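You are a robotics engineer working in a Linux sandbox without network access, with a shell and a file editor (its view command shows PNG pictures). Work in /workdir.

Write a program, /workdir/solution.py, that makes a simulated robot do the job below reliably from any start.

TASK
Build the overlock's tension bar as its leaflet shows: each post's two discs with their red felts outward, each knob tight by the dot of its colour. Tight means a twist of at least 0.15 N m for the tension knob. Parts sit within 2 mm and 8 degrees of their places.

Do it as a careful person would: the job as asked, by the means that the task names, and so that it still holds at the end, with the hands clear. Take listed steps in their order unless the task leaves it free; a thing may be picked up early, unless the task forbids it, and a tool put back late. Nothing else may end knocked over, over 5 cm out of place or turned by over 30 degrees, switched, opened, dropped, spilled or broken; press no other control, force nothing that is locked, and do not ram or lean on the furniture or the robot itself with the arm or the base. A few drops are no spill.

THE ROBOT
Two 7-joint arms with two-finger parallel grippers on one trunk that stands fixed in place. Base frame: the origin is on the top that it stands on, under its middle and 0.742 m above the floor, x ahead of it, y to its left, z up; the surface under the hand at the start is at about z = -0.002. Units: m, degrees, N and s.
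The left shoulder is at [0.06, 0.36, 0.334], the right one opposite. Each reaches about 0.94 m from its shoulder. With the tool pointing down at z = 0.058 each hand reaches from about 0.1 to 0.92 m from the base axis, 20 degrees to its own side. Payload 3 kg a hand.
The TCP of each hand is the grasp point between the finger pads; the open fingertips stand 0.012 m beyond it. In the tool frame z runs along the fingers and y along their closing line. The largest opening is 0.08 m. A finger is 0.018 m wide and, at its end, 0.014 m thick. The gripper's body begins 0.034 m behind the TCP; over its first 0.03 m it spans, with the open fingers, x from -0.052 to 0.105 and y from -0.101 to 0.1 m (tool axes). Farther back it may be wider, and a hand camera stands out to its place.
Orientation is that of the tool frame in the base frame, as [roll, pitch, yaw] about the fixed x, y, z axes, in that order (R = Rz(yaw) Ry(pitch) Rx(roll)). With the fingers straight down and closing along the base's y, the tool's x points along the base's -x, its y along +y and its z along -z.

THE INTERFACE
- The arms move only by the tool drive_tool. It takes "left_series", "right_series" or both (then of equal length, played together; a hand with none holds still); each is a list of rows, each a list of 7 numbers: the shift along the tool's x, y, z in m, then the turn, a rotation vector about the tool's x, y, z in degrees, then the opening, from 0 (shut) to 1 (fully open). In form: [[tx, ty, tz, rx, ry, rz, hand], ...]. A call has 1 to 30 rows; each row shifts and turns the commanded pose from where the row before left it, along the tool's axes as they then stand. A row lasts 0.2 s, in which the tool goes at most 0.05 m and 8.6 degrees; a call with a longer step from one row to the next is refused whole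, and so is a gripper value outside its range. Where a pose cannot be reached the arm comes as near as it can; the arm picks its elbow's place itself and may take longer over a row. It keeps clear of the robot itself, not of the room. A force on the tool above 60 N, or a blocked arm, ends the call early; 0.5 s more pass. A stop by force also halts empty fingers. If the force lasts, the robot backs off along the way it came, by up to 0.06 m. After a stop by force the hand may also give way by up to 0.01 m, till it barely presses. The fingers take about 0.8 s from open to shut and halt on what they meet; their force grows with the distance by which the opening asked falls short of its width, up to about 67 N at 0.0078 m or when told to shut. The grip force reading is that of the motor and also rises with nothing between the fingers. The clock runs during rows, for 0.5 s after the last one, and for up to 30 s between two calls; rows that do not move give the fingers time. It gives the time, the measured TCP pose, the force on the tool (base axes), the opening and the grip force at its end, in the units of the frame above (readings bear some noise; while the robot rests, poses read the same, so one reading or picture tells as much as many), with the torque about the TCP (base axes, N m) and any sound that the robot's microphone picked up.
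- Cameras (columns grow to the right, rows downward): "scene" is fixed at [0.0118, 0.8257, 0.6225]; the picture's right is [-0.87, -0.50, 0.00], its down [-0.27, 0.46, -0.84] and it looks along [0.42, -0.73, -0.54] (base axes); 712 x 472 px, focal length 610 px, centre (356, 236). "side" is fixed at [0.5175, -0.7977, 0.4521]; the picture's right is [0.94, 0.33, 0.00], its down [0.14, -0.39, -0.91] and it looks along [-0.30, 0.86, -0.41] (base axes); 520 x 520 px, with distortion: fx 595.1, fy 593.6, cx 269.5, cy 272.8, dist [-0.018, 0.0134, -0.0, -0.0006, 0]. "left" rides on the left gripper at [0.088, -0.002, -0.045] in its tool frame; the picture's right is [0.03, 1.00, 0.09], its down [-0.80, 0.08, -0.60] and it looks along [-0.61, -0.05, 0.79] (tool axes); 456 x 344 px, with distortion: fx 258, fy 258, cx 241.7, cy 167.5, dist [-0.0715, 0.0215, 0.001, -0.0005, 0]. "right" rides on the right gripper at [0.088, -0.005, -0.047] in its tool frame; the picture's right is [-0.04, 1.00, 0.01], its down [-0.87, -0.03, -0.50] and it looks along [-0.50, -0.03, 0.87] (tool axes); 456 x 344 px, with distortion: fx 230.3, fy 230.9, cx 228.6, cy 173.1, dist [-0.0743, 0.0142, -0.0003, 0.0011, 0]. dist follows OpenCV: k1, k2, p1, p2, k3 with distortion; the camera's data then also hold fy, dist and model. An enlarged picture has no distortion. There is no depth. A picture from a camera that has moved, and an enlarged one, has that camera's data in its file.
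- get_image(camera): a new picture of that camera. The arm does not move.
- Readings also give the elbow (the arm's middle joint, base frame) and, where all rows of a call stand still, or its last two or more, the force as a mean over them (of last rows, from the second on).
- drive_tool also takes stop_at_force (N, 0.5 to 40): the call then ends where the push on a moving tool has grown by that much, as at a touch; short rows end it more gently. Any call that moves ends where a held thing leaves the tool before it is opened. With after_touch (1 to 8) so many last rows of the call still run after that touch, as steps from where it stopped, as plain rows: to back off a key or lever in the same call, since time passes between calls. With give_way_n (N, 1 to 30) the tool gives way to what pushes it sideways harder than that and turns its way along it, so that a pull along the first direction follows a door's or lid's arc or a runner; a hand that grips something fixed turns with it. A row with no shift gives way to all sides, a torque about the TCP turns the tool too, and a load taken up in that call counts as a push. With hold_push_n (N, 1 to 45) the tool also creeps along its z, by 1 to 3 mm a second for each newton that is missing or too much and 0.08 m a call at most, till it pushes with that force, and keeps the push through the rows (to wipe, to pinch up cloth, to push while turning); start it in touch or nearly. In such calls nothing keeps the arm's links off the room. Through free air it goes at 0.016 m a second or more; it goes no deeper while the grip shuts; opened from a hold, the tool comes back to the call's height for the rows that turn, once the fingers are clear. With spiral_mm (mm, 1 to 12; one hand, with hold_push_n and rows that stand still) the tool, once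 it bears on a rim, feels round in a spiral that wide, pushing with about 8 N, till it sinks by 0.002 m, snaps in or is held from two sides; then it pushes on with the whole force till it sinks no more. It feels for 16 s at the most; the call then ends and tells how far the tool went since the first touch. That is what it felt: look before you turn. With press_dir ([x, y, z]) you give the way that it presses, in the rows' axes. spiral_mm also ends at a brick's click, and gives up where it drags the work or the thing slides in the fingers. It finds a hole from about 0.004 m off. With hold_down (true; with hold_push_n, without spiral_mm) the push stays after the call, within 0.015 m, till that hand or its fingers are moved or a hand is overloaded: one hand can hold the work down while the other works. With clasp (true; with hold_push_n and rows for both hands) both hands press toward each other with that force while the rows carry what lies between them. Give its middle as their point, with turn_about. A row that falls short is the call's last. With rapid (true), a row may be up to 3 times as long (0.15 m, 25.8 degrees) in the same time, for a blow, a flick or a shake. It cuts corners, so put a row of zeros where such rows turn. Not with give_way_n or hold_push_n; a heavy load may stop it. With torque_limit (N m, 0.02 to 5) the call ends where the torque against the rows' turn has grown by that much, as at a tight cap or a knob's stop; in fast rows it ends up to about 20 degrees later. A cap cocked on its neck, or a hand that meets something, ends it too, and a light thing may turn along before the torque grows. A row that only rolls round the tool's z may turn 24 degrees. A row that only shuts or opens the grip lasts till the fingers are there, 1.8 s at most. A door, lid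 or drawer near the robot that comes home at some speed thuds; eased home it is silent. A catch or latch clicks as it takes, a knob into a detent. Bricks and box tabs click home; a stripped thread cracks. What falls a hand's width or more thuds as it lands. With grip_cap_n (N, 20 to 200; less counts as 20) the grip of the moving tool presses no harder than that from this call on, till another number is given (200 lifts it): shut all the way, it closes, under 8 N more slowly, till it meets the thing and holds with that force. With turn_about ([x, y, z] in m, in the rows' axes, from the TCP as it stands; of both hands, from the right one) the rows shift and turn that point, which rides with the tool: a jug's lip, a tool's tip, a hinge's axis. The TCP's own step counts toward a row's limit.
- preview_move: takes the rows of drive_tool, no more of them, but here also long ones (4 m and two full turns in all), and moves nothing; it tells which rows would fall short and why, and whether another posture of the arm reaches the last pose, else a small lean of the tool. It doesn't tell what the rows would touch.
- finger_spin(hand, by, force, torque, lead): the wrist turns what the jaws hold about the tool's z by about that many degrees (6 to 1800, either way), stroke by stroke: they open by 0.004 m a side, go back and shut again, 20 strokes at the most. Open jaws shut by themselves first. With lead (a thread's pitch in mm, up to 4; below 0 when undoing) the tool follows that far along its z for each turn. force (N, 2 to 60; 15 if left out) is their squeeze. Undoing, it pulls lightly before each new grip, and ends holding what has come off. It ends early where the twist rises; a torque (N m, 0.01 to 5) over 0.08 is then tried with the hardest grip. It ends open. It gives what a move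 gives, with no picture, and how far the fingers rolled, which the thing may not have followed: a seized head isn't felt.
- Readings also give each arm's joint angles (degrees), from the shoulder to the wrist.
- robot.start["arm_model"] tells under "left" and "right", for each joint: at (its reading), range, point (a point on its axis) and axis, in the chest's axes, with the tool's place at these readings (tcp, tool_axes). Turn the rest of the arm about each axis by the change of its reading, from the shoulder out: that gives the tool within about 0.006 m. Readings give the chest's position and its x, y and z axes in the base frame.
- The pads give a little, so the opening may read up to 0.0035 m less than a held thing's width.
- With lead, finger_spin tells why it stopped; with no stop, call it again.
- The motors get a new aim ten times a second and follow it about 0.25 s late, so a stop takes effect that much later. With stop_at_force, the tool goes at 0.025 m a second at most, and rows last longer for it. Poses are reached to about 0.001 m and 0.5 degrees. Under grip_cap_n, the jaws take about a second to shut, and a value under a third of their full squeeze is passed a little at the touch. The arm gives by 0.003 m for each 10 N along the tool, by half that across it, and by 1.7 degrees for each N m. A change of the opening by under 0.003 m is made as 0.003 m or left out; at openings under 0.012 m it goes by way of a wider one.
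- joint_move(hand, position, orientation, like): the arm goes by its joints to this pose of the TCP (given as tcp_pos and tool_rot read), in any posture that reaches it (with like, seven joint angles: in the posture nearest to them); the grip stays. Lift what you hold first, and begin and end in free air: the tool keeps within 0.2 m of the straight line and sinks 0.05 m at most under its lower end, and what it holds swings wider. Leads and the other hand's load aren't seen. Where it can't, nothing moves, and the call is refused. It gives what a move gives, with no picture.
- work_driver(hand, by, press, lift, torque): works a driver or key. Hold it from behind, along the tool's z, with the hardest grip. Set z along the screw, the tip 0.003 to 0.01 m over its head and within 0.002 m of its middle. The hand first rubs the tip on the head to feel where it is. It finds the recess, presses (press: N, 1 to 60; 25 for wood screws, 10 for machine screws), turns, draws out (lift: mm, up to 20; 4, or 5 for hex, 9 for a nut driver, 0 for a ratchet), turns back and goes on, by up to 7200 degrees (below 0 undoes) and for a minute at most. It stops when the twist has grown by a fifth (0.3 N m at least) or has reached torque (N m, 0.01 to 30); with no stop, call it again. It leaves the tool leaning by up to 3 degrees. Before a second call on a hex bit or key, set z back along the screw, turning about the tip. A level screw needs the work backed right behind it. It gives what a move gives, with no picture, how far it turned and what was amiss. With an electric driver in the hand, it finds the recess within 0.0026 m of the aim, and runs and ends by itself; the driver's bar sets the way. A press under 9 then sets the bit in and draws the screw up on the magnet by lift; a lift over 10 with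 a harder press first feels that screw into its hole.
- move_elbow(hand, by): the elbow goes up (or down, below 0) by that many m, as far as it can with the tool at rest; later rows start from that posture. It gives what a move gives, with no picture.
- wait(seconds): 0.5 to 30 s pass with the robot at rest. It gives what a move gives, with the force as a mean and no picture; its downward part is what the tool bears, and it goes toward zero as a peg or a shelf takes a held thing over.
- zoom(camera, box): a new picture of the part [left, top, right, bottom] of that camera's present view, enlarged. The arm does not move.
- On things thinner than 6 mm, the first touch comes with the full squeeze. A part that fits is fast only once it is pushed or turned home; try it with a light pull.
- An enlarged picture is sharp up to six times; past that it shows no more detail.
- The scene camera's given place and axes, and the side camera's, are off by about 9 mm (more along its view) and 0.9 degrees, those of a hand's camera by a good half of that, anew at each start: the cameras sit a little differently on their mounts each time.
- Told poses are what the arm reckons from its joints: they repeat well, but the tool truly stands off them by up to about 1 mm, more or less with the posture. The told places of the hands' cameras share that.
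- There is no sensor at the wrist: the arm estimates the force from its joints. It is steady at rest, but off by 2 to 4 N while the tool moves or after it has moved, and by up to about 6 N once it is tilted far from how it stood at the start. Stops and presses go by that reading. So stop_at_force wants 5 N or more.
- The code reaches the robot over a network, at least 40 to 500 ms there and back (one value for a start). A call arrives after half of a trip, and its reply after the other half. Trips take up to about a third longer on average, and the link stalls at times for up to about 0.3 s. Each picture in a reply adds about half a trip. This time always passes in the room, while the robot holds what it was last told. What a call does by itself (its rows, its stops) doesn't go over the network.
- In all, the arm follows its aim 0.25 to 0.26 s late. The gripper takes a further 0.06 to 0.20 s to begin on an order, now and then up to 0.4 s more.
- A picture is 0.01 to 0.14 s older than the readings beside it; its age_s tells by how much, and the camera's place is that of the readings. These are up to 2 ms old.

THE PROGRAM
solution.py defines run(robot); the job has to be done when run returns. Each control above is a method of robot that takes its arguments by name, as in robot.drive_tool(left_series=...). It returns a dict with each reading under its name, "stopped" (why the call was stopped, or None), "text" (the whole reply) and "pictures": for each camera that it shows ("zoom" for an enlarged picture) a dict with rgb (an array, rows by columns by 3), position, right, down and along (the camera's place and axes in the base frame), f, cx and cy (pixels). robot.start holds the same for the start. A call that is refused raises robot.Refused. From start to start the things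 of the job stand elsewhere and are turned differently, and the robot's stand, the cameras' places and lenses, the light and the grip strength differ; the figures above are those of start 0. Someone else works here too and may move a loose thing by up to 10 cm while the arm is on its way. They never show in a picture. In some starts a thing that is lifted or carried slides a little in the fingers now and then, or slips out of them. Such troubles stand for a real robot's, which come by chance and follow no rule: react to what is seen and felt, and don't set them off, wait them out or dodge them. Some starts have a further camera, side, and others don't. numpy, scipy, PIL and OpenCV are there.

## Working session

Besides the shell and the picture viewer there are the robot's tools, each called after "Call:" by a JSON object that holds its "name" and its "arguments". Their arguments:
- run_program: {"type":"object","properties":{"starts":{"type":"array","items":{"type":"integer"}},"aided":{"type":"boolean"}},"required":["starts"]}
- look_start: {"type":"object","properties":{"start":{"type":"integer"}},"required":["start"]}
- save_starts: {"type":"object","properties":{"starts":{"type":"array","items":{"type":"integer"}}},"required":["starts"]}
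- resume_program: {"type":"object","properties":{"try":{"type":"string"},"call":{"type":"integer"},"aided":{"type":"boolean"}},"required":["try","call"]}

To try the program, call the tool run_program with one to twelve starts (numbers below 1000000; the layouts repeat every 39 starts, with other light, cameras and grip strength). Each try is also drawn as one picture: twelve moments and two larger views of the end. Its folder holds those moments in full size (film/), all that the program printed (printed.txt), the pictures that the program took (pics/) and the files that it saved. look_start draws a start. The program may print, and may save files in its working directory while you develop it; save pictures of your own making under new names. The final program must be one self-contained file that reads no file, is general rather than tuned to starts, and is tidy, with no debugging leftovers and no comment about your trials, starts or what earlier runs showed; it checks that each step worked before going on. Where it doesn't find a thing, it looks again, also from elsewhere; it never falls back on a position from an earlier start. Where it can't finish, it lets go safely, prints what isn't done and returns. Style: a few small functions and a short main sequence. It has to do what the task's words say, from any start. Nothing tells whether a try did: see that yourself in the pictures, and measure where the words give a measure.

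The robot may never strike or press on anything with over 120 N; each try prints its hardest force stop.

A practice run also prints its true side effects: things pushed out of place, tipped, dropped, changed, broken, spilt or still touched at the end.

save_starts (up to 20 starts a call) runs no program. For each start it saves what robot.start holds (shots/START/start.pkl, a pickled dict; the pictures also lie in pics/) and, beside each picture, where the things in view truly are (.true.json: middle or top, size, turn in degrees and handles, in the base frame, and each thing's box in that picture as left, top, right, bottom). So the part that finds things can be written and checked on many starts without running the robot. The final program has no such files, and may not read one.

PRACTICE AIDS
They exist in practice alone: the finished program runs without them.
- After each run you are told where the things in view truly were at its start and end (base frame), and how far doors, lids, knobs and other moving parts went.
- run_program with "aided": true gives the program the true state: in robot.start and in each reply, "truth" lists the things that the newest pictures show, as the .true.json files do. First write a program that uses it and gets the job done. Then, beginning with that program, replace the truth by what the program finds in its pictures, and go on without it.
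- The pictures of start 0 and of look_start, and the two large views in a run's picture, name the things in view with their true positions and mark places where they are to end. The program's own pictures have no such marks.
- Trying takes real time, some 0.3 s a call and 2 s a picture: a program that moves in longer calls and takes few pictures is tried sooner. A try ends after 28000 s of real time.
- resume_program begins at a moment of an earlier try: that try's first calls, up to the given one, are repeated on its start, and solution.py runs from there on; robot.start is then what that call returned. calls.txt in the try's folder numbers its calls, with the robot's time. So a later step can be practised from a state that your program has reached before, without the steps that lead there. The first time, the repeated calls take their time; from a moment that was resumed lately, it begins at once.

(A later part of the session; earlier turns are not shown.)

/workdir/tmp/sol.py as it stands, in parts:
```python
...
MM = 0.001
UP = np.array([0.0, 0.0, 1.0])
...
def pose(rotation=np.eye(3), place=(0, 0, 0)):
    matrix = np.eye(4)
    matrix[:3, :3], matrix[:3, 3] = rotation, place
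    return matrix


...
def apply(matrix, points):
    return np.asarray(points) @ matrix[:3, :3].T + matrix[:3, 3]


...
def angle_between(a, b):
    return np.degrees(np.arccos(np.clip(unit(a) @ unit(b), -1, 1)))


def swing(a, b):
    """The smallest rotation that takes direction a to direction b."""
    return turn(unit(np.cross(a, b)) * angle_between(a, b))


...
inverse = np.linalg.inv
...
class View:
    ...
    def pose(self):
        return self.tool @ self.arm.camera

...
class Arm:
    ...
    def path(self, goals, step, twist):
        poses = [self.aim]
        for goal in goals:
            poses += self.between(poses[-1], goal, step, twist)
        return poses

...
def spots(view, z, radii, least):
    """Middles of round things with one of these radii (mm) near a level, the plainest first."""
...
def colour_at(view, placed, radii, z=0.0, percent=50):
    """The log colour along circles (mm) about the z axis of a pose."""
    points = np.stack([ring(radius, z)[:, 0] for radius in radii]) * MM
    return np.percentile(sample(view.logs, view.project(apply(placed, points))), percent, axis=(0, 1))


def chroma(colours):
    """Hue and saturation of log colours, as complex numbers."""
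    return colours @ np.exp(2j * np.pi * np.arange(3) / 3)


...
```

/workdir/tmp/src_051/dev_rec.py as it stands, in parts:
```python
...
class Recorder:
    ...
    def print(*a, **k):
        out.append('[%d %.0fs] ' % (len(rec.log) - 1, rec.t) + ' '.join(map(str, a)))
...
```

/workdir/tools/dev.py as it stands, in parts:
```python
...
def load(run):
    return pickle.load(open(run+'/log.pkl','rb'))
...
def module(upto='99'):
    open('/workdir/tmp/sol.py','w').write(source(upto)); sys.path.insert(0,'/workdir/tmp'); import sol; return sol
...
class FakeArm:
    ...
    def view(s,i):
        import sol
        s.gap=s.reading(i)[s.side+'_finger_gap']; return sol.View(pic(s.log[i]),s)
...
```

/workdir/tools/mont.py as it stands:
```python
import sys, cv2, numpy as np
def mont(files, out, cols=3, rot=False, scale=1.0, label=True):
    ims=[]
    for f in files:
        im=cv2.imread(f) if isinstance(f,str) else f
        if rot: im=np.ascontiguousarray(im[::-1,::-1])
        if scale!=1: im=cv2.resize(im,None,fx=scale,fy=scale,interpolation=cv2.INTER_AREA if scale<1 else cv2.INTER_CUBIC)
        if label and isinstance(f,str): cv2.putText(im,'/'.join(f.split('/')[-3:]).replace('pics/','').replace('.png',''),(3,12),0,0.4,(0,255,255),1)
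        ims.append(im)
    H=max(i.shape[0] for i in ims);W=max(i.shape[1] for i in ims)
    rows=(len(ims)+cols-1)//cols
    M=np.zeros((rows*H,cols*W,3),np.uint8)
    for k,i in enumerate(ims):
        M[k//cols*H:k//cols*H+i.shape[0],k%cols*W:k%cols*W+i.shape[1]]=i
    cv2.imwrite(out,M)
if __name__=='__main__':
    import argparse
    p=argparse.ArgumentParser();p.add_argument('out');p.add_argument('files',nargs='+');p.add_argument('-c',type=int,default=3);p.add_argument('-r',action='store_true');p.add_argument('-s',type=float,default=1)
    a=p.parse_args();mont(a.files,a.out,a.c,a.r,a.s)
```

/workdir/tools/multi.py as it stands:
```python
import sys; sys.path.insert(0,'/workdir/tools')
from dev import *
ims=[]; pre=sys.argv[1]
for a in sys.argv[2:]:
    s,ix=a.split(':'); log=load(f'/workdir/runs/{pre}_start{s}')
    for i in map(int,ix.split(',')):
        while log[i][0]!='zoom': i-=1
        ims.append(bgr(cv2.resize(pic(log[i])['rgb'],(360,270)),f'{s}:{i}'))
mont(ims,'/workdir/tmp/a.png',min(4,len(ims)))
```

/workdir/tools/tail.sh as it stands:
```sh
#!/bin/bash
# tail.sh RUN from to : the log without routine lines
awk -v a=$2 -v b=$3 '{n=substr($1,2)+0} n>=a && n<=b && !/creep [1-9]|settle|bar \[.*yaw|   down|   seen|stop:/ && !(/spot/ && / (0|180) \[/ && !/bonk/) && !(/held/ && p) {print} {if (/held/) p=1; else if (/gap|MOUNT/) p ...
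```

View /workdir/tmp/a.png

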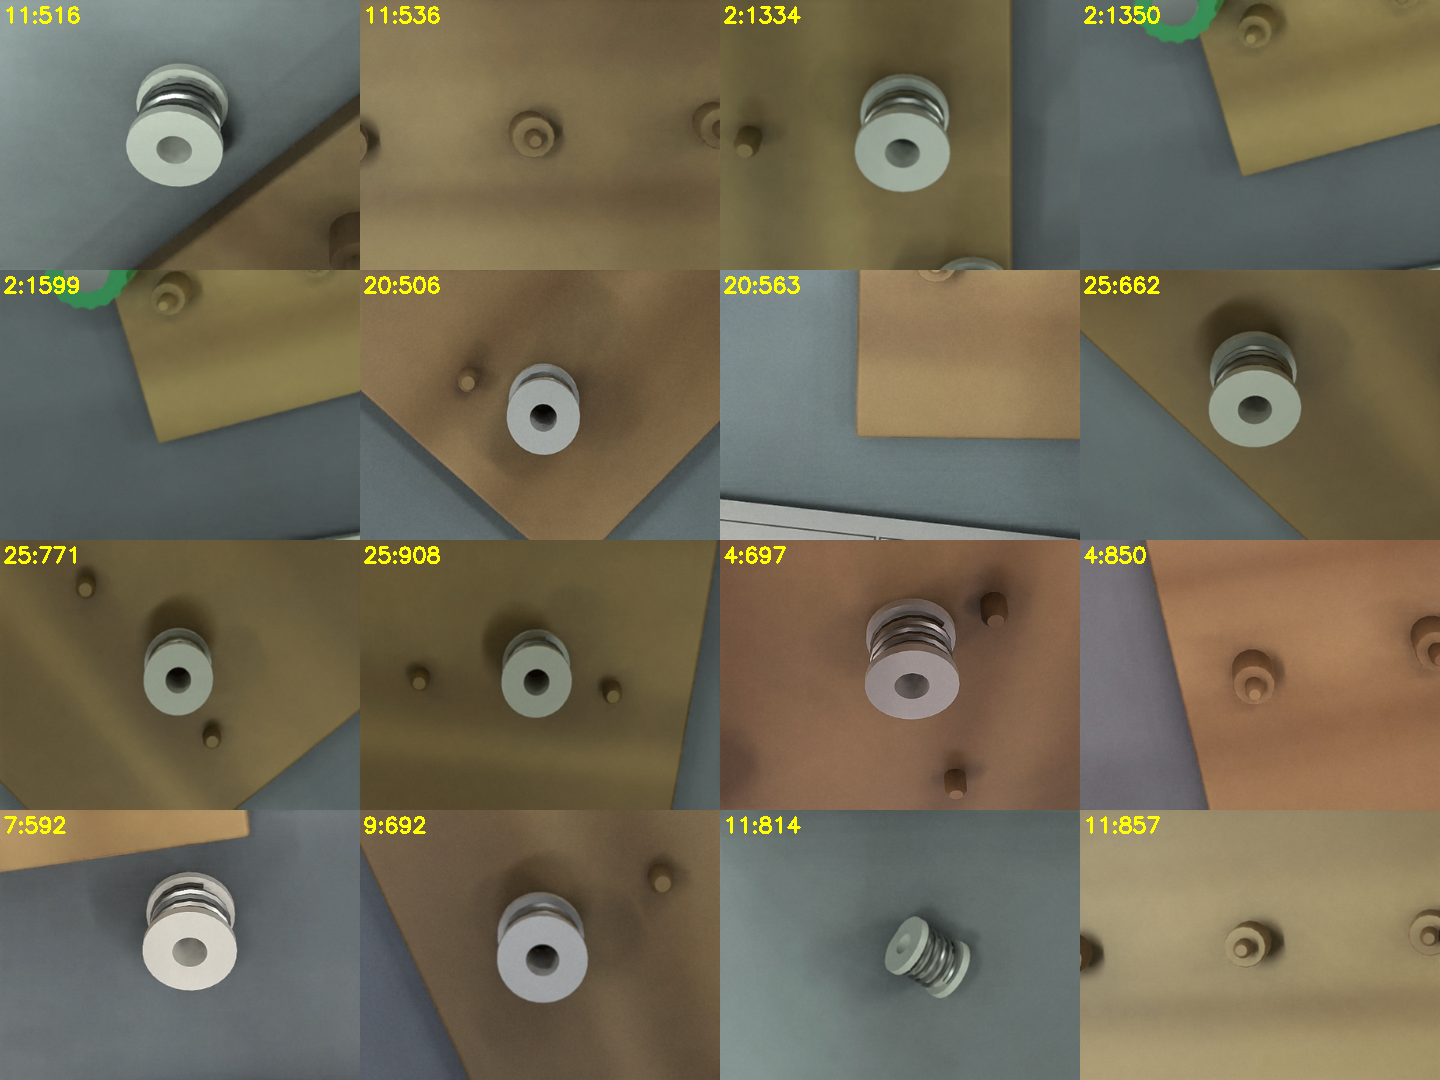

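```bash
cd /workdir && cat > tmp/t7.py <<'EOF'
import sys; sys.path.insert(0,'tools')
from dev import *
S=module(); from sol import *
rows=[]
for run in sorted(glob.glob('runs/05[123]*')):
    log=load(run); kept=pickle.load(open(run+'/kept.pkl','rb')); arms={}
    for s in ('left','right'):
        a=arms[s]=FakeArm(log,s); a.camera,a.white=kept[s]
    for l in open(run+'/out.txt'):
        m=re.match(r'\[(\d+) \d+s\] +(?:spot|other) (.*) (spri|felt|dome|knob|bonk) \[(.*?)\] ax \[(.*?)\] (\S+) ?(.*)',l)
        if not m: continue
        i=int(m[1]); p=np.array(m[4].split(),float)*MM; ax=np.sin(np.radians(np.array(m[5].split(),float))); ax=np.r_[ax,np.sqrt(max(1-ax@ax,0))]
        P=pose(swing(UP,ax),p); c=0j
        if m[3]=='spri':
            v=arms[log[i][1]['camera']].view(i); e=np.sign(apply(inverse(P),v.eye)[2])
            c=chroma(colour_at(v,P,[5,6,7],8*e)-v.arm.white)
        rows.append((run,i,m[2],m[3],angle_between(ax,UP),float(m[6]),m[7],c,p))
pickle.dump(rows,open('tmp/spots.pkl','wb'))
EOF
python3 tmp/t7.py; cat > tmp/t8.py <<'EOF'
import pickle, numpy as np, collections
np.set_printoptions(precision=2,suppress=True,linewidth=200)
R=pickle.load(open('tmp/spots.pkl','rb')); G=collections.defaultdict(list)
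for r in R:
    t=r[6]; want={'spri':'spring','felt':'disc','dome':'disc'}.get(r[3],'knob')
    v='true' if want in t else 'blue' if r[2]=='blue knob' else 'empty' if not t.strip() else 'none' if 'none' in t else 'wrong'
    G[r[3],'up' if r[4]<12 else 'side' if r[4]>65 else 'tilt',v].append(r)
for k in sorted(G):
    g=G[k]; print(k,len(g),'score',np.percentile([r[5] for r in g],[0,5,25,50,75,95,100]), *(('chroma',np.percentile([abs(r[7]) for r in g],[0,5,50,95,99,100])) if k[0]=='spri' else ()))
EOF
python3 tmp/t8.py
```

```text
('bonk', 'up', 'blue') 1 score [0.91 0.91 0.91 0.91 0.91 0.91 0.91]
('bonk', 'up', 'true') 5 score [0.9  0.91 0.95 0.95 0.96 0.96 0.96]
('bonk', 'up', 'wrong') 2 score [0.81 0.81 0.81 0.81 0.81 0.81 0.81]
('dome', 'tilt', 'none') 4 score [0.56 0.58 0.64 0.73 0.8  0.83 0.84]
('dome', 'tilt', 'true') 11 score [0.56 0.61 0.68 0.72 0.75 0.77 0.78]
('dome', 'tilt', 'wrong') 1 score [0.59 0.59 0.59 0.59 0.59 0.59 0.59]
('dome', 'up', 'empty') 32 score [0.78 0.79 0.86 0.9  0.92 0.96 0.98]
('dome', 'up', 'true') 332 score [0.56 0.7  0.83 0.9  0.93 0.97 0.99]
('felt', 'tilt', 'empty') 8 score [0.6  0.61 0.65 0.69 0.71 0.77 0.78]
('felt', 'tilt', 'true') 5 score [0.73 0.74 0.78 0.88 0.88 0.89 0.89]
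('felt', 'up', 'empty') 84 score [0.8  0.82 0.87 0.93 0.95 0.98 0.98]
('felt', 'up', 'true') 511 score [0.63 0.81 0.91 0.94 0.97 0.98 0.99]
('knob', 'side', 'blue') 2 score [0.95 0.95 0.95 0.96 0.96 0.97 0.97]
('knob', 'side', 'true') 42 score [0.67 0.91 0.92 0.94 0.97 0.97 0.97]
('knob', 'side', 'wrong') 1 score [0.72 0.72 0.72 0.72 0.72 0.72 0.72]
('knob', 'tilt', 'true') 3 score [0.93 0.93 0.94 0.94 0.94 0.95 0.95]
('knob', 'up', 'blue') 246 score [0.88 0.9  0.91 0.92 0.94 0.96 0.97]
('knob', 'up', 'empty') 68 score [0.88 0.88 0.91 0.93 0.94 0.95 0.96]
('knob', 'up', 'true') 573 score [0.87 0.9  0.92 0.93 0.94 0.95 0.97]
('spri', 'side', 'empty') 3 score [0.58 0.58 0.59 0.6  0.61 0.62 0.62] chroma [0.06 0.07 0.1  0.1  0.1  0.1 ]
('spri', 'side', 'none') 31 score [0.58 0.58 0.59 0.6  0.61 0.64 0.69] chroma [0.04 0.04 0.07 0.14 0.25 0.3 ]
('spri', 'side', 'true') 52 score [0.64 0.71 0.78 0.88 0.9  0.92 0.95] chroma [0.01 0.02 0.1  0.11 0.12 0.13]
('spri', 'side', 'wrong') 1 score [0.6 0.6 0.6 0.6 0.6 0.6 0.6] chroma [0.06 0.06 0.06 0.06 0.06 0.06]
('spri', 'tilt', 'empty') 5 score [0.6  0.6  0.6  0.63 0.83 0.84 0.84] chroma [0.02 0.02 0.25 0.32 0.32 0.32]
('spri', 'tilt', 'none') 83 score [0.58 0.59 0.6  0.62 0.65 0.69 0.71] chroma [0.01 0.1  0.33 0.38 0.41 0.43]
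('spri', 'tilt', 'true') 27 score [0.59 0.78 0.85 0.86 0.86 0.88 0.88] chroma [0.02 0.02 0.02 0.06 0.2  0.25]
('spri', 'tilt', 'wrong') 4 score [0.7  0.7  0.71 0.72 0.73 0.73 0.73] chroma [0.03 0.03 0.03 0.05 0.06 0.06]
('spri', 'up', 'empty') 115 score [0.62 0.78 0.81 0.86 0.9  0.92 0.92] chroma [0.01 0.02 0.05 0.07 0.07 0.4 ]
('spri', 'up', 'none') 14 score [0.58 0.58 0.6  0.62 0.64 0.66 0.68] chroma [0.29 0.3  0.32 0.41 0.41 0.41]
('spri', 'up', 'true') 650 score [0.68 0.77 0.82 0.86 0.89 0.92 0.99] chroma [0.01 0.01 0.03 0.07 0.1  0.11]
('spri', 'up', 'wrong') 8 score [0.62 0.62 0.64 0.65 0.69 0.7  0.7 ] chroma [0.02 0.02 0.02 0.03 0.04 0.04]
```

```bash
cd /workdir && python3 tools/multi.py 053 2:375,462,595,776,1059,1123 16:491,575,635,773,857,1106 22:499,548,617,679 132:371,452 4:447,515; tools/tail.sh runs/053_start2 440 1190 150 | grep -v "spot\|MOUNT\|tucked\|on post None\|creep\|gap" | sed 's/the [a-z]* disc on the [a-z]* post//; s/TRUE tension//' | head -70
```

```text
[444 684s] held [-0.3 -0.03 3.19] ax [0.2 0. ] 0.89
[445 684s] option right cost 0.3 (best 0.3) reach 0.46 lean 0 room 7.7 [ 0.459 75.8139 0.036 80.0985]
[446 688s] X DROP disc [ 0.3065 -0.0424 0.1147]
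[450 692s] option right cost 2.4 (best 2.4) reach 0.46 lean 0 room 14.2 [ 0.4593 75.8125 0.0649 120. ]
[456 696s] option right cost 1.1 (best 1.1) reach 0.48 lean 21 room 7.9 [ 0.46 37.0974 0.0043 91.4431]
[460 704s] part [427.26 -83.02 -1.77] ax [-7.7 17.4]  disc 160 [ 0.3 1. -0.8]
[462 708s] : something keeps the fingers from it
[465 713s] option right cost 2.7 (best 2.7) reach 0.46 lean 0 room 20.6 [ 0.4588 75.8037 0.0652 165. ]
[471 717s] option right cost 0.0 (best 0.0) reach 0.43 lean 0 room 15.8 [ 0.4324 19.9817 0.0156 60. ]
[475 727s] part [ 465.5 -215.13 13.08] ax [-0.4 -0.5]  disc 180 [0.5 0.9 0.1]
[480 736s] held [ 0.14 -0.01 3.88] ax [0.5 0.2] 0.83
[481 736s] option right cost 1.0 (best 1.0) reach 0.46 lean 1 room 8.2 [ 0.4582 75.8069 0.0367 230.1675]
[497 759s] on post disc [-0.45 -0.01 13.96] ax [ 0.1 -0.2] 0.88
[498 759s] option right cost 1.1 (best 1.1) reach 0.48 lean 19 room 7.9 [ 0.4602 37.1798 0.0015 91.1961]
[502 768s] part [427.27 -83.09 -1.48] ax [-7.7 17.4]  disc 160 [ 0.3 0.9 -0.5]
[504 772s] : something keeps the fingers from it
[507 777s] option right cost 0.5 (best 0.5) reach 0.34 lean 0 room 21.5 [ 0.3437 11.8344 0.0186 60. ]
[511 782s] part [ 397.85 -293.63 13.26] ax [-0.6 -0.6]  disc 180 [0.8 0.4 0.3]
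[516 791s] held [ 0.35 -0.03 3.94] ax [0.5 0. ] 0.83
[517 791s] option right cost 0.2 (best 0.2) reach 0.47 lean 1 room 8.4 [ 0.4673 68.2496 0.0368 80.1067]
[518 796s] X DROP disc [0.2322 0.0736 0.0781]
[522 801s] option right cost 2.2 (best 2.2) reach 0.47 lean 0 room 21.9 [ 0.467 68.2367 0.065 120. ]
[529 804s] option right cost 1.2 (best 1.2) reach 0.48 lean 19 room 9.9 [ 0.4602 37.1712 0.0018 133.9389]
[533 813s] part [427.37 -83.27 -1.28] ax [-6.9 16.7]  disc 162 [ 0.4 0.7 -0.3]
[538 821s] held [-4.04 0.01 11.87] ax [1.3 0.1] 0.87
[539 821s] option right cost 1.1 (best 1.1) reach 0.47 lean 1 room 9.5 [ 0.4657 67.8072 0.0447 125.1489]
[555 841s] poke failed 0
[567 855s] poke failed 0
[578 868s] on post disc [ 0.3 0.49 14.05] ax [-0.1 -0.2] 0.86
[590 892s] option right cost 22.3 (best 22.3) reach 0.46 lean 0 room -3.9 [ 0.4567 63.8367 0.0209 135. ]
[594 900s] part [261.35 50.14 18.92] ax [-0. 0.4]  disc 180 [0.3 0.1 0.9]
[595 902s] : something keeps the fingers from it
[598 906s] option right cost 21.3 (best 21.3) reach 0.46 lean 0 room -3.6 [ 0.4569 63.8692 0.0224 30. ]
[602 914s] part [260.95 50.56 18.17] ax [-0.3 -0.3]  disc 180 [-0.1 0.6 0.2]
[603 916s] : something keeps the fingers from it
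[608 930s] : no hand can get there
[658 1008s] option left cost 22.9 (best 22.9) reach 0.37 lean 0 room -3.9 [ 0.3699 -57.0481 0.0212 -45. ]
[662 1016s] part [261. 49.28 18.13] ax [-0.3 0.3]  disc 180 [-0. -0.7 0.1]
[663 1019s] : something keeps the fingers from it
[713 1090s] option right cost 0.1 (best 0.1) reach 0.38 lean 0 room 39.1 [ 0.3773 36.9625 0.0072 75. ]
[717 1103s] part [ 361.28 -133.01 3.95] ax [ 1.3 -0.2]  disc 0 [ 0.3 1. -0.1]
[722 1112s] held [ 0.11 -0.01 10.49] ax [1.4 0. ] 0.91
[723 1114s] X DROP disc [ 0.3119 -0.1484 0.1894]
[773 1181s] option left cost 23.4 (best 23.4) reach 0.37 lean 0 room -4.2 [ 0.3699 -57.0496 0.021 -150. ]
[776 1193s] : the left arm stopped: stopped in row 5 (left hand): the force on the tool passed its limit at 133 N (the
[827 1267s] option right cost 0.2 (best 0.2) reach 0.38 lean 0 room 39.1 [ 0.3792 36.9333 0.0073 120. ]
[831 1280s] part [ 363.13 -132.18 4.42] ax [-0.1 1. ]  disc 0 [1.1 0.8 0.4]
[832 1283s] : something keeps the fingers from it
[834 1287s] X FAIL  failed again and again
[836 1293s] option right cost 22.9 (best 22.9) reach 0.46 lean 0 room -4.1 [ 0.4566 63.8074 0.0212 135. ]
[840 1301s] part [260.88 50.43 18.06] ax [ 0. -0.1]  disc 180 [-0.1 0.4 0.1]
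[841 1304s] : something keeps the fingers from it
[845 1314s] option left cost 20.7 (best 20.7) reach 0.37 lean 0 room -3.3 [ 0.3689 -57.025 0.0216 -45. ]
[849 1323s] part [261.2 49.4 17.68] ax [-0.3 0.2]  disc 180 [ 0.2 -0.6 -0.3]
[850 1326s] : something keeps the fingers from it
[854 1333s] : no hand can get there
[906 1404s] option right cost 23.2 (best 23.2) reach 0.42 lean 10 room -3.8 [ 0.4558 63.8163 0.0222 60. ]
[910 1418s] part [261.21 51.35 17.5 ] ax [-0.6 -1. ]  disc 180 [ 0.2 1.4 -0.5]
[911 1420s] : something keeps the fingers from it
[964 1499s] option right cost 0.0 (best 0.0) reach 0.38 lean 0 room 39.2 [ 0.3791 36.9323 0.0074 75. ]
[968 1512s] part [ 362.88 -132.41 4.57] ax [2.2 0.1]  disc 0 [0.9 0.6 0.6]
[973 1520s] held [-1.28 0.06 10.59] ax [ 1.3 -0.6] 0.92
[987 1552s] held [0.39 0.06 2.95] ax [-0.6 -1.1] 0.90
[988 1552s] option left cost 0.5 (best 0.5) reach 0.43 lean 1 room 6.8 [ 0.4264 -46.0941 0.0356 -99.8259]
[989 1555s] X DROP disc [0.3563 0.0532 0.1147]
[994 1564s] option right cost 0.5 (best 0.5) reach 0.51 lean 0 room 23.6 [ 0.5081 54.4039 0.0648 105. ]
[1052 1660s] option left cost 3.5 (best 3.5) reach 0.36 lean 10 room 4.9 [ 0.374 -41.1928 -0.0021 -105. ]
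[1056 1668s] part [340.1 112.64 -4. ] ax [0.1 0.5]  disc 0 [ 0.1 -0.4 0. ]
[1059 1674s] : the fingers did not close on it
[1063 1684s] option right cost 0.7 (best 0.7) reach 0.51 lean 0 room 22.3 [ 0.5078 54.5659 0.0651 60. ]
```

View /workdir/tmp/a.png

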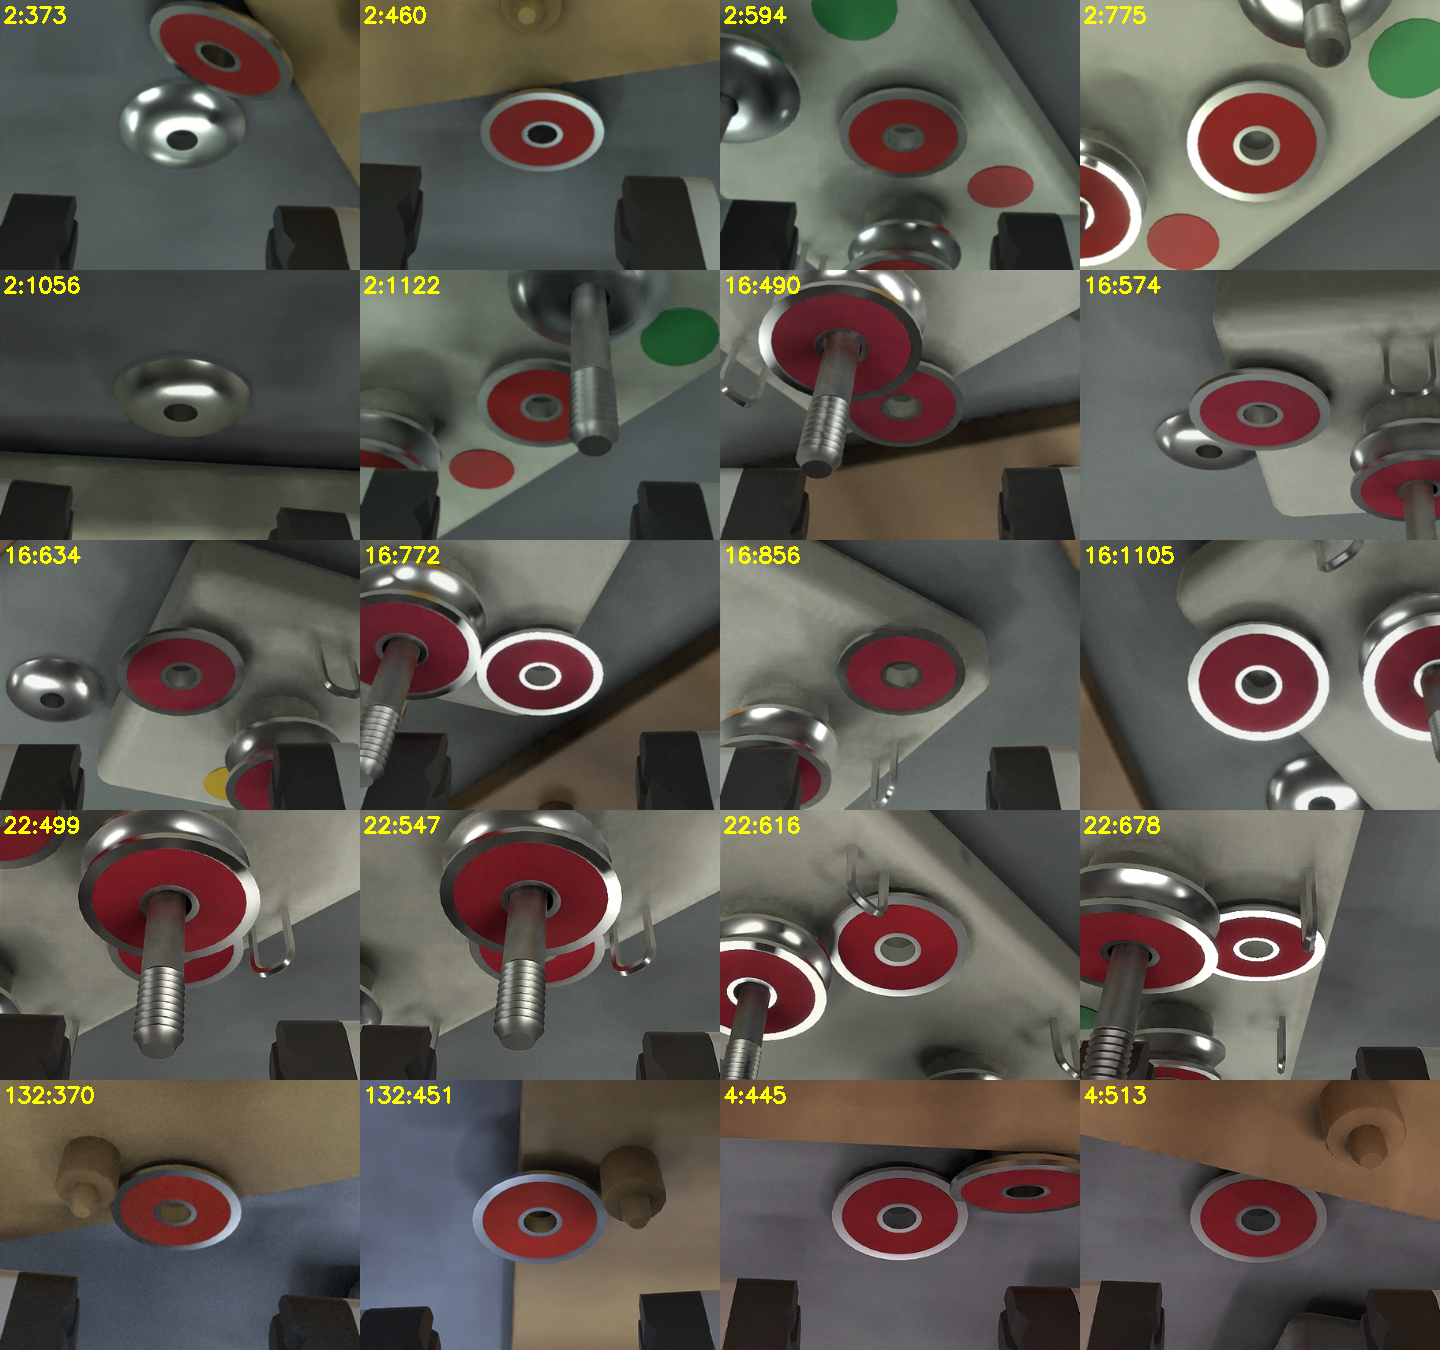

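```bash
cd /workdir && wc -l src/*.py && cat build.sh && cat src/00_geom.py src/10_arm.py
```

```text
  154 src/00_geom.py
  169 src/10_arm.py
  125 src/20_edges.py
   91 src/30_shapes.py
  161 src/40_spots.py
  187 src/50_bench.py
  142 src/60_survey.py
  425 src/70_work.py
   43 src/80_main.py
   43 src/dev_rec.py
 1540 total
#!/bin/bash
# build.sh dev [stop] | final
cd /workdir
if [ "$1" = final ]; then cat src/[0-9]*.py | grep -v '# DEV$' > solution.py
else (cat src/[0-9]*.py; echo "STOP = '$2'"; [ -n "$3" ] && cat $3; cat src/dev_rec.py) > solution.py; fi
python3 -m pyflakes solution.py 2>/dev/null; python3 -m py_compile solution.py && wc -l solution.py
"""Builds the overlock's tension bar: two discs, a spring and a knob on each of its four posts."""
import itertools
from contextlib import suppress
from dataclasses import dataclass
from functools import cached_property, lru_cache

import cv2
import numpy as np
from scipy import ndimage, optimize
from scipy.spatial.transform import Rotation

MM = 0.001
UP = np.array([0.0, 0.0, 1.0])


class Trouble(Exception):
    """A step did not work as it should."""


def require(condition, complaint):
    if not condition:
        raise Trouble(complaint)


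# ---------------------------------------------------------------- geometry

def pose(rotation=np.eye(3), place=(0, 0, 0)):
    matrix = np.eye(4)
    matrix[:3, :3], matrix[:3, 3] = rotation, place
    return matrix


def turn(vector):
    """Rotation matrix of a rotation vector in degrees."""
    return Rotation.from_rotvec(np.array(vector, float), degrees=True).as_matrix()


def turn_of(rotation):
    return Rotation.from_matrix(rotation[:3, :3]).as_rotvec(degrees=True)


def apply(matrix, points):
    return np.asarray(points) @ matrix[:3, :3].T + matrix[:3, 3]


def shifted(matrix, by):
    return pose(place=by) @ matrix


def raised(matrix, height):
    return shifted(matrix, UP * max(height - matrix[2, 3], 0))


def backed(tool, height):
    """A hanging tool drawn back along its fingers till it is at least so high."""
    return shifted(tool, tool[:3, 2] / min(tool[2, 2], -0.7) * max(height - tool[2, 3], 0))


def nudged(matrix, change):
    """A pose shifted by three lengths in mm and turned about its own origin by a rotation vector."""
    return pose(turn(change[3:]) @ matrix[:3, :3], matrix[:3, 3] + np.multiply(change[:3], MM))


def unit(vectors):
    return vectors / np.maximum(np.linalg.norm(vectors, axis=-1, keepdims=True), 1e-12)


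def length(vectors):
    return np.linalg.norm(vectors, axis=-1)


def angle_between(a, b):
    return np.degrees(np.arccos(np.clip(unit(a) @ unit(b), -1, 1)))


def swing(a, b):
    """The smallest rotation that takes direction a to direction b."""
    return turn(unit(np.cross(a, b)) * angle_between(a, b))


def bearing_of(vector):
    return np.degrees(np.arctan2(vector[1], vector[0]))


def wrap(degrees, middle=0.0):
    return (degrees - middle + 180) % 360 - 180 + middle


def hanging(heading, pitch=0.0):
    """Tool axes with the fingers down; the camera looks along the heading, and pitch swings the fingers toward the camera's side."""
    return turn(UP * heading) @ np.diag([-1.0, 1.0, -1.0]) @ turn([0, pitch, 0])


inverse = np.linalg.inv


def told_pose(picture):
    axes = np.array([picture["right"], picture["down"], picture["along"]]).T
    return pose(Rotation.from_matrix(axes).as_matrix(), picture["position"])


class View:
    """An undistorted picture of a hand's camera, with the poses of that camera and that hand."""

    def __init__(self, picture, arm):
        self.rgb, self.arm, self.gap = picture["rgb"], arm, arm.gap
        self.tool = told_pose(picture) @ inverse(arm.mount)
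        self.f, self.middle = picture["f"], np.array([picture["cx"], picture["cy"]]) - 0.5

    @property
    def pose(self):
        return self.tool @ self.arm.camera

    @property
    def eye(self):
        return self.pose[:3, 3]

    @cached_property
    def logs(self):
        """Smoothed log colours, in which an edge is as strong in shade as in light."""
        return np.log(cv2.GaussianBlur(np.float32(self.rgb), (0, 0), 1.2) + 20)

    def project(self, points):
        local = (points - self.eye) @ self.pose[:3, :3]
        return local[..., :2] / np.maximum(local[..., 2:], 1e-6) * self.f + self.middle

    def rays(self, pixels):
        flat = (np.asarray(pixels) - self.middle) / self.f
        return unit(np.concatenate([flat, np.ones_like(flat[..., :1])], -1) @ self.pose[:3, :3].T)

    def on_level(self, pixels, z):
        rays = self.rays(pixels)
        return self.eye + rays * (z - self.eye[2]) / np.minimum(rays[..., 2:], -1e-3)

    def scale(self, point):
        """Pixels per metre at a point."""
        return self.f / ((point - self.eye) @ self.pose[:3, 2])

    def shows(self, pixels, margin=2):
        return np.all((pixels >= margin) & (pixels < np.array(self.rgb.shape[1::-1]) - 1 - margin), -1)

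    def sees(self, points):
        """Which points are in the picture and not behind a finger."""
        local, eye = apply(inverse(self.tool), points), apply(inverse(self.tool), self.eye)
        share = np.clip((np.array([[-9], [0], [9]]) * MM - local[:, 0]) / (eye[0] - local[:, 0]), 0, 1)
        x, y, z = np.moveaxis(local + (eye - local) * share[..., None], -1, 0) / MM
        beyond = abs(y) - self.gap / MM / 2
        hidden = (abs(x) < 9.5) & (z < 11.5) & (beyond > -0.7) & (beyond < 16.5 - np.minimum(z, 0) / 2)
        return ~hidden.any(0) & self.shows(self.project(points), 4)


def sample(image, pixels):
    """Bilinear values of an image at a two-dimensional array of pixel places."""
    return cv2.remap(image, np.float32(pixels), None, cv2.INTER_LINEAR, borderMode=cv2.BORDER_REPLICATE)


# ---------------------------------------------------------------- one arm with its camera

FULL_GAP = 0.08
TRAVEL_HEIGHT = 0.115
NEAREST_REACH, TUCKED_REACH = 0.31, 0.28
REST_JOINTS = np.array([-28, -27, 0, 133, 0, 74, 0.0])
USUAL_JOINTS = np.array([40, -25, 0, 168, 0, 37, -45.0])
TUCKED_JOINTS = np.array([84, 13, -51, 148, -156, -27, -45.0])
FACING_JOINTS = np.array([[24, -23, 0, 158, 107, 73, roll] for roll in (0.0, -90.0)])


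class Arm:
    """An arm works in its usual posture, or tucked: with the wrist turned over, to reach close to its own base."""

    def __init__(self, robot, side):
        self.robot, self.side, self.sign = robot, side, 1 if side == "left" else -1
        self.model = robot.start["arm_model"][side]
        self.base = np.add(robot.start["chest position"], self.model["point"][0]) * [1, 1, 0]
        self.read(robot.start, resync=True)
        self.opening = self.gap
        self.lens = robot.get_image(camera=side)["pictures"][side]
        self.size = np.array(self.lens["rgb"].shape[1::-1])
        self.camera = self.mount = inverse(self.pose) @ told_pose(self.lens)
        self.rest = self.tool_at(REST_JOINTS)
        self.white = None

    def read(self, reply, resync=False):
        """Takes in a reply's readings; returns why the arm stopped, or None."""
        rotation = Rotation.from_euler("xyz", reply[f"{self.side}_tool_rot"], degrees=True).as_matrix()
        self.pose = pose(rotation, reply[f"{self.side}_tcp_pos"])
        self.gap, self.squeeze = reply[f"{self.side}_finger_gap"], reply[f"{self.side}_gripper_force"]
        self.joints = np.array(reply[f"{self.side}_joint angles"])
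        stopped = reply["stopped"] or ("out of reach" if "out of reach" in reply["text"] else None)
        if resync or stopped:
            self.aim = self.pose
        return stopped

    @property
    def place(self):
        return self.pose[:3, 3]

    @property
    def tucked(self):
        return self.joints[4] < -90

    def at(self, reach, bearing, z, heading):
        """A hanging pose; the bearing from the base, and the heading from that, count toward the arm's own side."""
        return pose(hanging((bearing + heading) * self.sign), self.base + turn(UP * bearing * self.sign) @ [reach, 0, z])

    def reach(self, tool):
        """How far the wrist is from the base's axis."""
        return length((apply(tool, [0, 0, -0.21]) - self.base)[:2])

    def middle_heading(self, tool, tucked):
        return bearing_of(tool[:3, 3] - self.base) - (195 if tucked else 45) * self.sign

    def polar(self, tool):
        """Distance, bearing and height about the base, and the heading within the wrist's range."""
        offset = tool[:3, 3] - self.base
        heading = wrap(bearing_of(tool[:, 1]) - 90, self.middle_heading(tool, self.tucked))
        return np.array([length(offset[:2]), bearing_of(offset), offset[2], heading])

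    def between(self, start, goal, step, twist):
        """Poses from start to goal: long ways swing round the base, and a hanging hand turns within the wrist's range."""
        a, b = self.polar(start), self.polar(goal)
        if max(start[2, 2], goal[2, 2]) > -0.5:
            a[3] = b[3] = 0
        way = goal[:3, 3] - start[:3, 3]
        tilt = turn_of(turn(UP * -b[3]) @ goal[:3, :3] @ start[:3, :3].T @ turn(UP * a[3]))
        arc = length((b - a)[:3] * [1, np.radians(max(a[0], b[0])), 1])
        count = int(max(arc / step, np.hypot(b[3] - a[3], length(tilt)) / twist)) + 1
        for t in np.arange(1, count + 1) / count:
            reach, bearing, z, heading = a + (b - a) * t
            place = self.base + turn(UP * bearing) @ [reach, 0, z]
            rotation = turn(UP * heading) @ turn(tilt * t) @ turn(UP * -a[3]) @ start[:3, :3]
            yield pose(rotation, place if length(way[:2]) > 0.06 else start[:3, 3] + way * t)

    def path(self, goals, step, twist):
        poses = [self.aim]
        for goal in goals:
            poses += self.between(poses[-1], goal, step, twist)
        return poses

    def rows(self, goals, step, twist):
        poses = self.path(goals, step, twist)
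        steps = [inverse(a) @ b for a, b in zip(poses, poses[1:])]
        return [np.r_[s[:3, 3], turn_of(s), np.clip(self.opening / FULL_GAP, 0, 1)].tolist() for s in steps]

    def can_reach(self, *goals):
        plans = (self.rows(goals, 0.03 * coarse, 10 * coarse) for coarse in itertools.count(1, 0.5))
        rows = next(rows for rows in plans if len(rows) <= 30)
        return "fall short" not in self.robot.preview_move(**{f"{self.side}_series": rows})["text"]

    def move(self, *goals, step=0.04, **options):
        """Moves through poses and comes to rest; returns why the arm stopped early, or None."""
        rows = self.rows([*goals, goals[-1]], step, 8)
        self.aim = goals[-1]
        for first in range(0, len(rows), 30):
            stopped = self.read(self.robot.drive_tool(**{f"{self.side}_series": rows[first:first + 30]}, **options))
            if stopped:
                print("   stop:", stopped[:150], self.place * 1000, self.joints)  # DEV
                return stopped
        return None

    def go(self, *goals, **options):
        stopped = self.move(*goals, **options)
        require(not stopped, f"the {self.side} arm stopped: {stopped}")

    def creep(self, goal, heights):
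        """Feels its way down to a pose in stages, each making up for the arm's lag; returns why it stopped, or None."""
        for height in heights:
            stopped = self.move(shifted(goal, UP * height + self.aim[:3, 3] - self.place), step=(4 if height else 2) * MM, stop_at_force=8)
            print("   creep %.0f" % (height * 1000), ((self.place - goal[:3, 3] - UP * height) * 1000).round(2))  # DEV
            if stopped:
                return stopped
        return None

    def roll(self, angles, **options):
        """Turns the hand about its own axis, by one angle a row; returns why it stopped early, or None."""
        rows = [[0, 0, 0, 0, 0, angle, self.opening / FULL_GAP] for angle in angles]
        return self.read(self.robot.drive_tool(**{f"{self.side}_series": rows}, **options), resync=True)

    def tool_at(self, joints):
        """The tool's pose at some joint angles."""
        chain = pose(place=self.robot.start["chest position"])
        for axis, point, angle in zip(self.model["axis"], self.model["point"], joints - self.model["at"]):
            rotation = turn(np.multiply(axis, angle))
            chain = chain @ pose(rotation, point - rotation @ point)
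        return chain @ pose(np.transpose(self.model["tool_axes"]), self.model["tcp"])

    def swing_to(self, joints, halvings=5):
        """Turns the joints evenly to new angles; in halves where the whole way is refused."""
        tool = self.tool_at(joints)
        angles = Rotation.from_matrix(tool[:3, :3]).as_euler("xyz", degrees=True)
        try:
            reply = self.robot.joint_move(hand=self.side, position=tool[:3, 3].tolist(), orientation=angles.tolist(), like=joints.tolist())
        except self.robot.Refused:
            require(halvings, f"the {self.side} arm cannot change its posture")
            self.swing_to((joints + self.joints) / 2, halvings - 1)
            self.swing_to(joints, halvings - 1)
            return
        stopped = self.read(reply, resync=True)
        if stopped:
            require("left the tool" in stopped, f"the {self.side} arm stopped: {stopped}")
            self.swing_to(joints)

    def set_opening(self, opening):
        self.opening = opening
        self.move(self.aim)

    def zoom(self, low, high):
        box = np.clip([low, high], 0, self.size).ravel().tolist()
        return View(self.robot.zoom(camera=self.side, box=box)["pictures"]["zoom"], self)

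    def overview(self):
        return self.zoom((0, 0), self.size)

    def look(self, point, radius):
        """An enlarged picture of the ball with this radius about a point."""
        local = apply(inverse(self.pose @ self.camera), point)
        depth = max(local[2], 0.3 * length(local))
        flat = local[:2] / depth
        k1, k2 = self.lens.get("dist", [0, 0])[:2]
        pixel = flat * np.polyval([k2, k1, 1], flat @ flat) * self.lens["f"] + [self.lens["cx"], self.lens["cy"]]
        half = self.size * np.clip(radius * self.lens["f"] * length(local) / depth ** 2 / self.size[1], 1 / 12, 1 / 2)
        middle = np.clip(pixel, half, self.size - half)
        return self.zoom(middle - half, middle + half)
```

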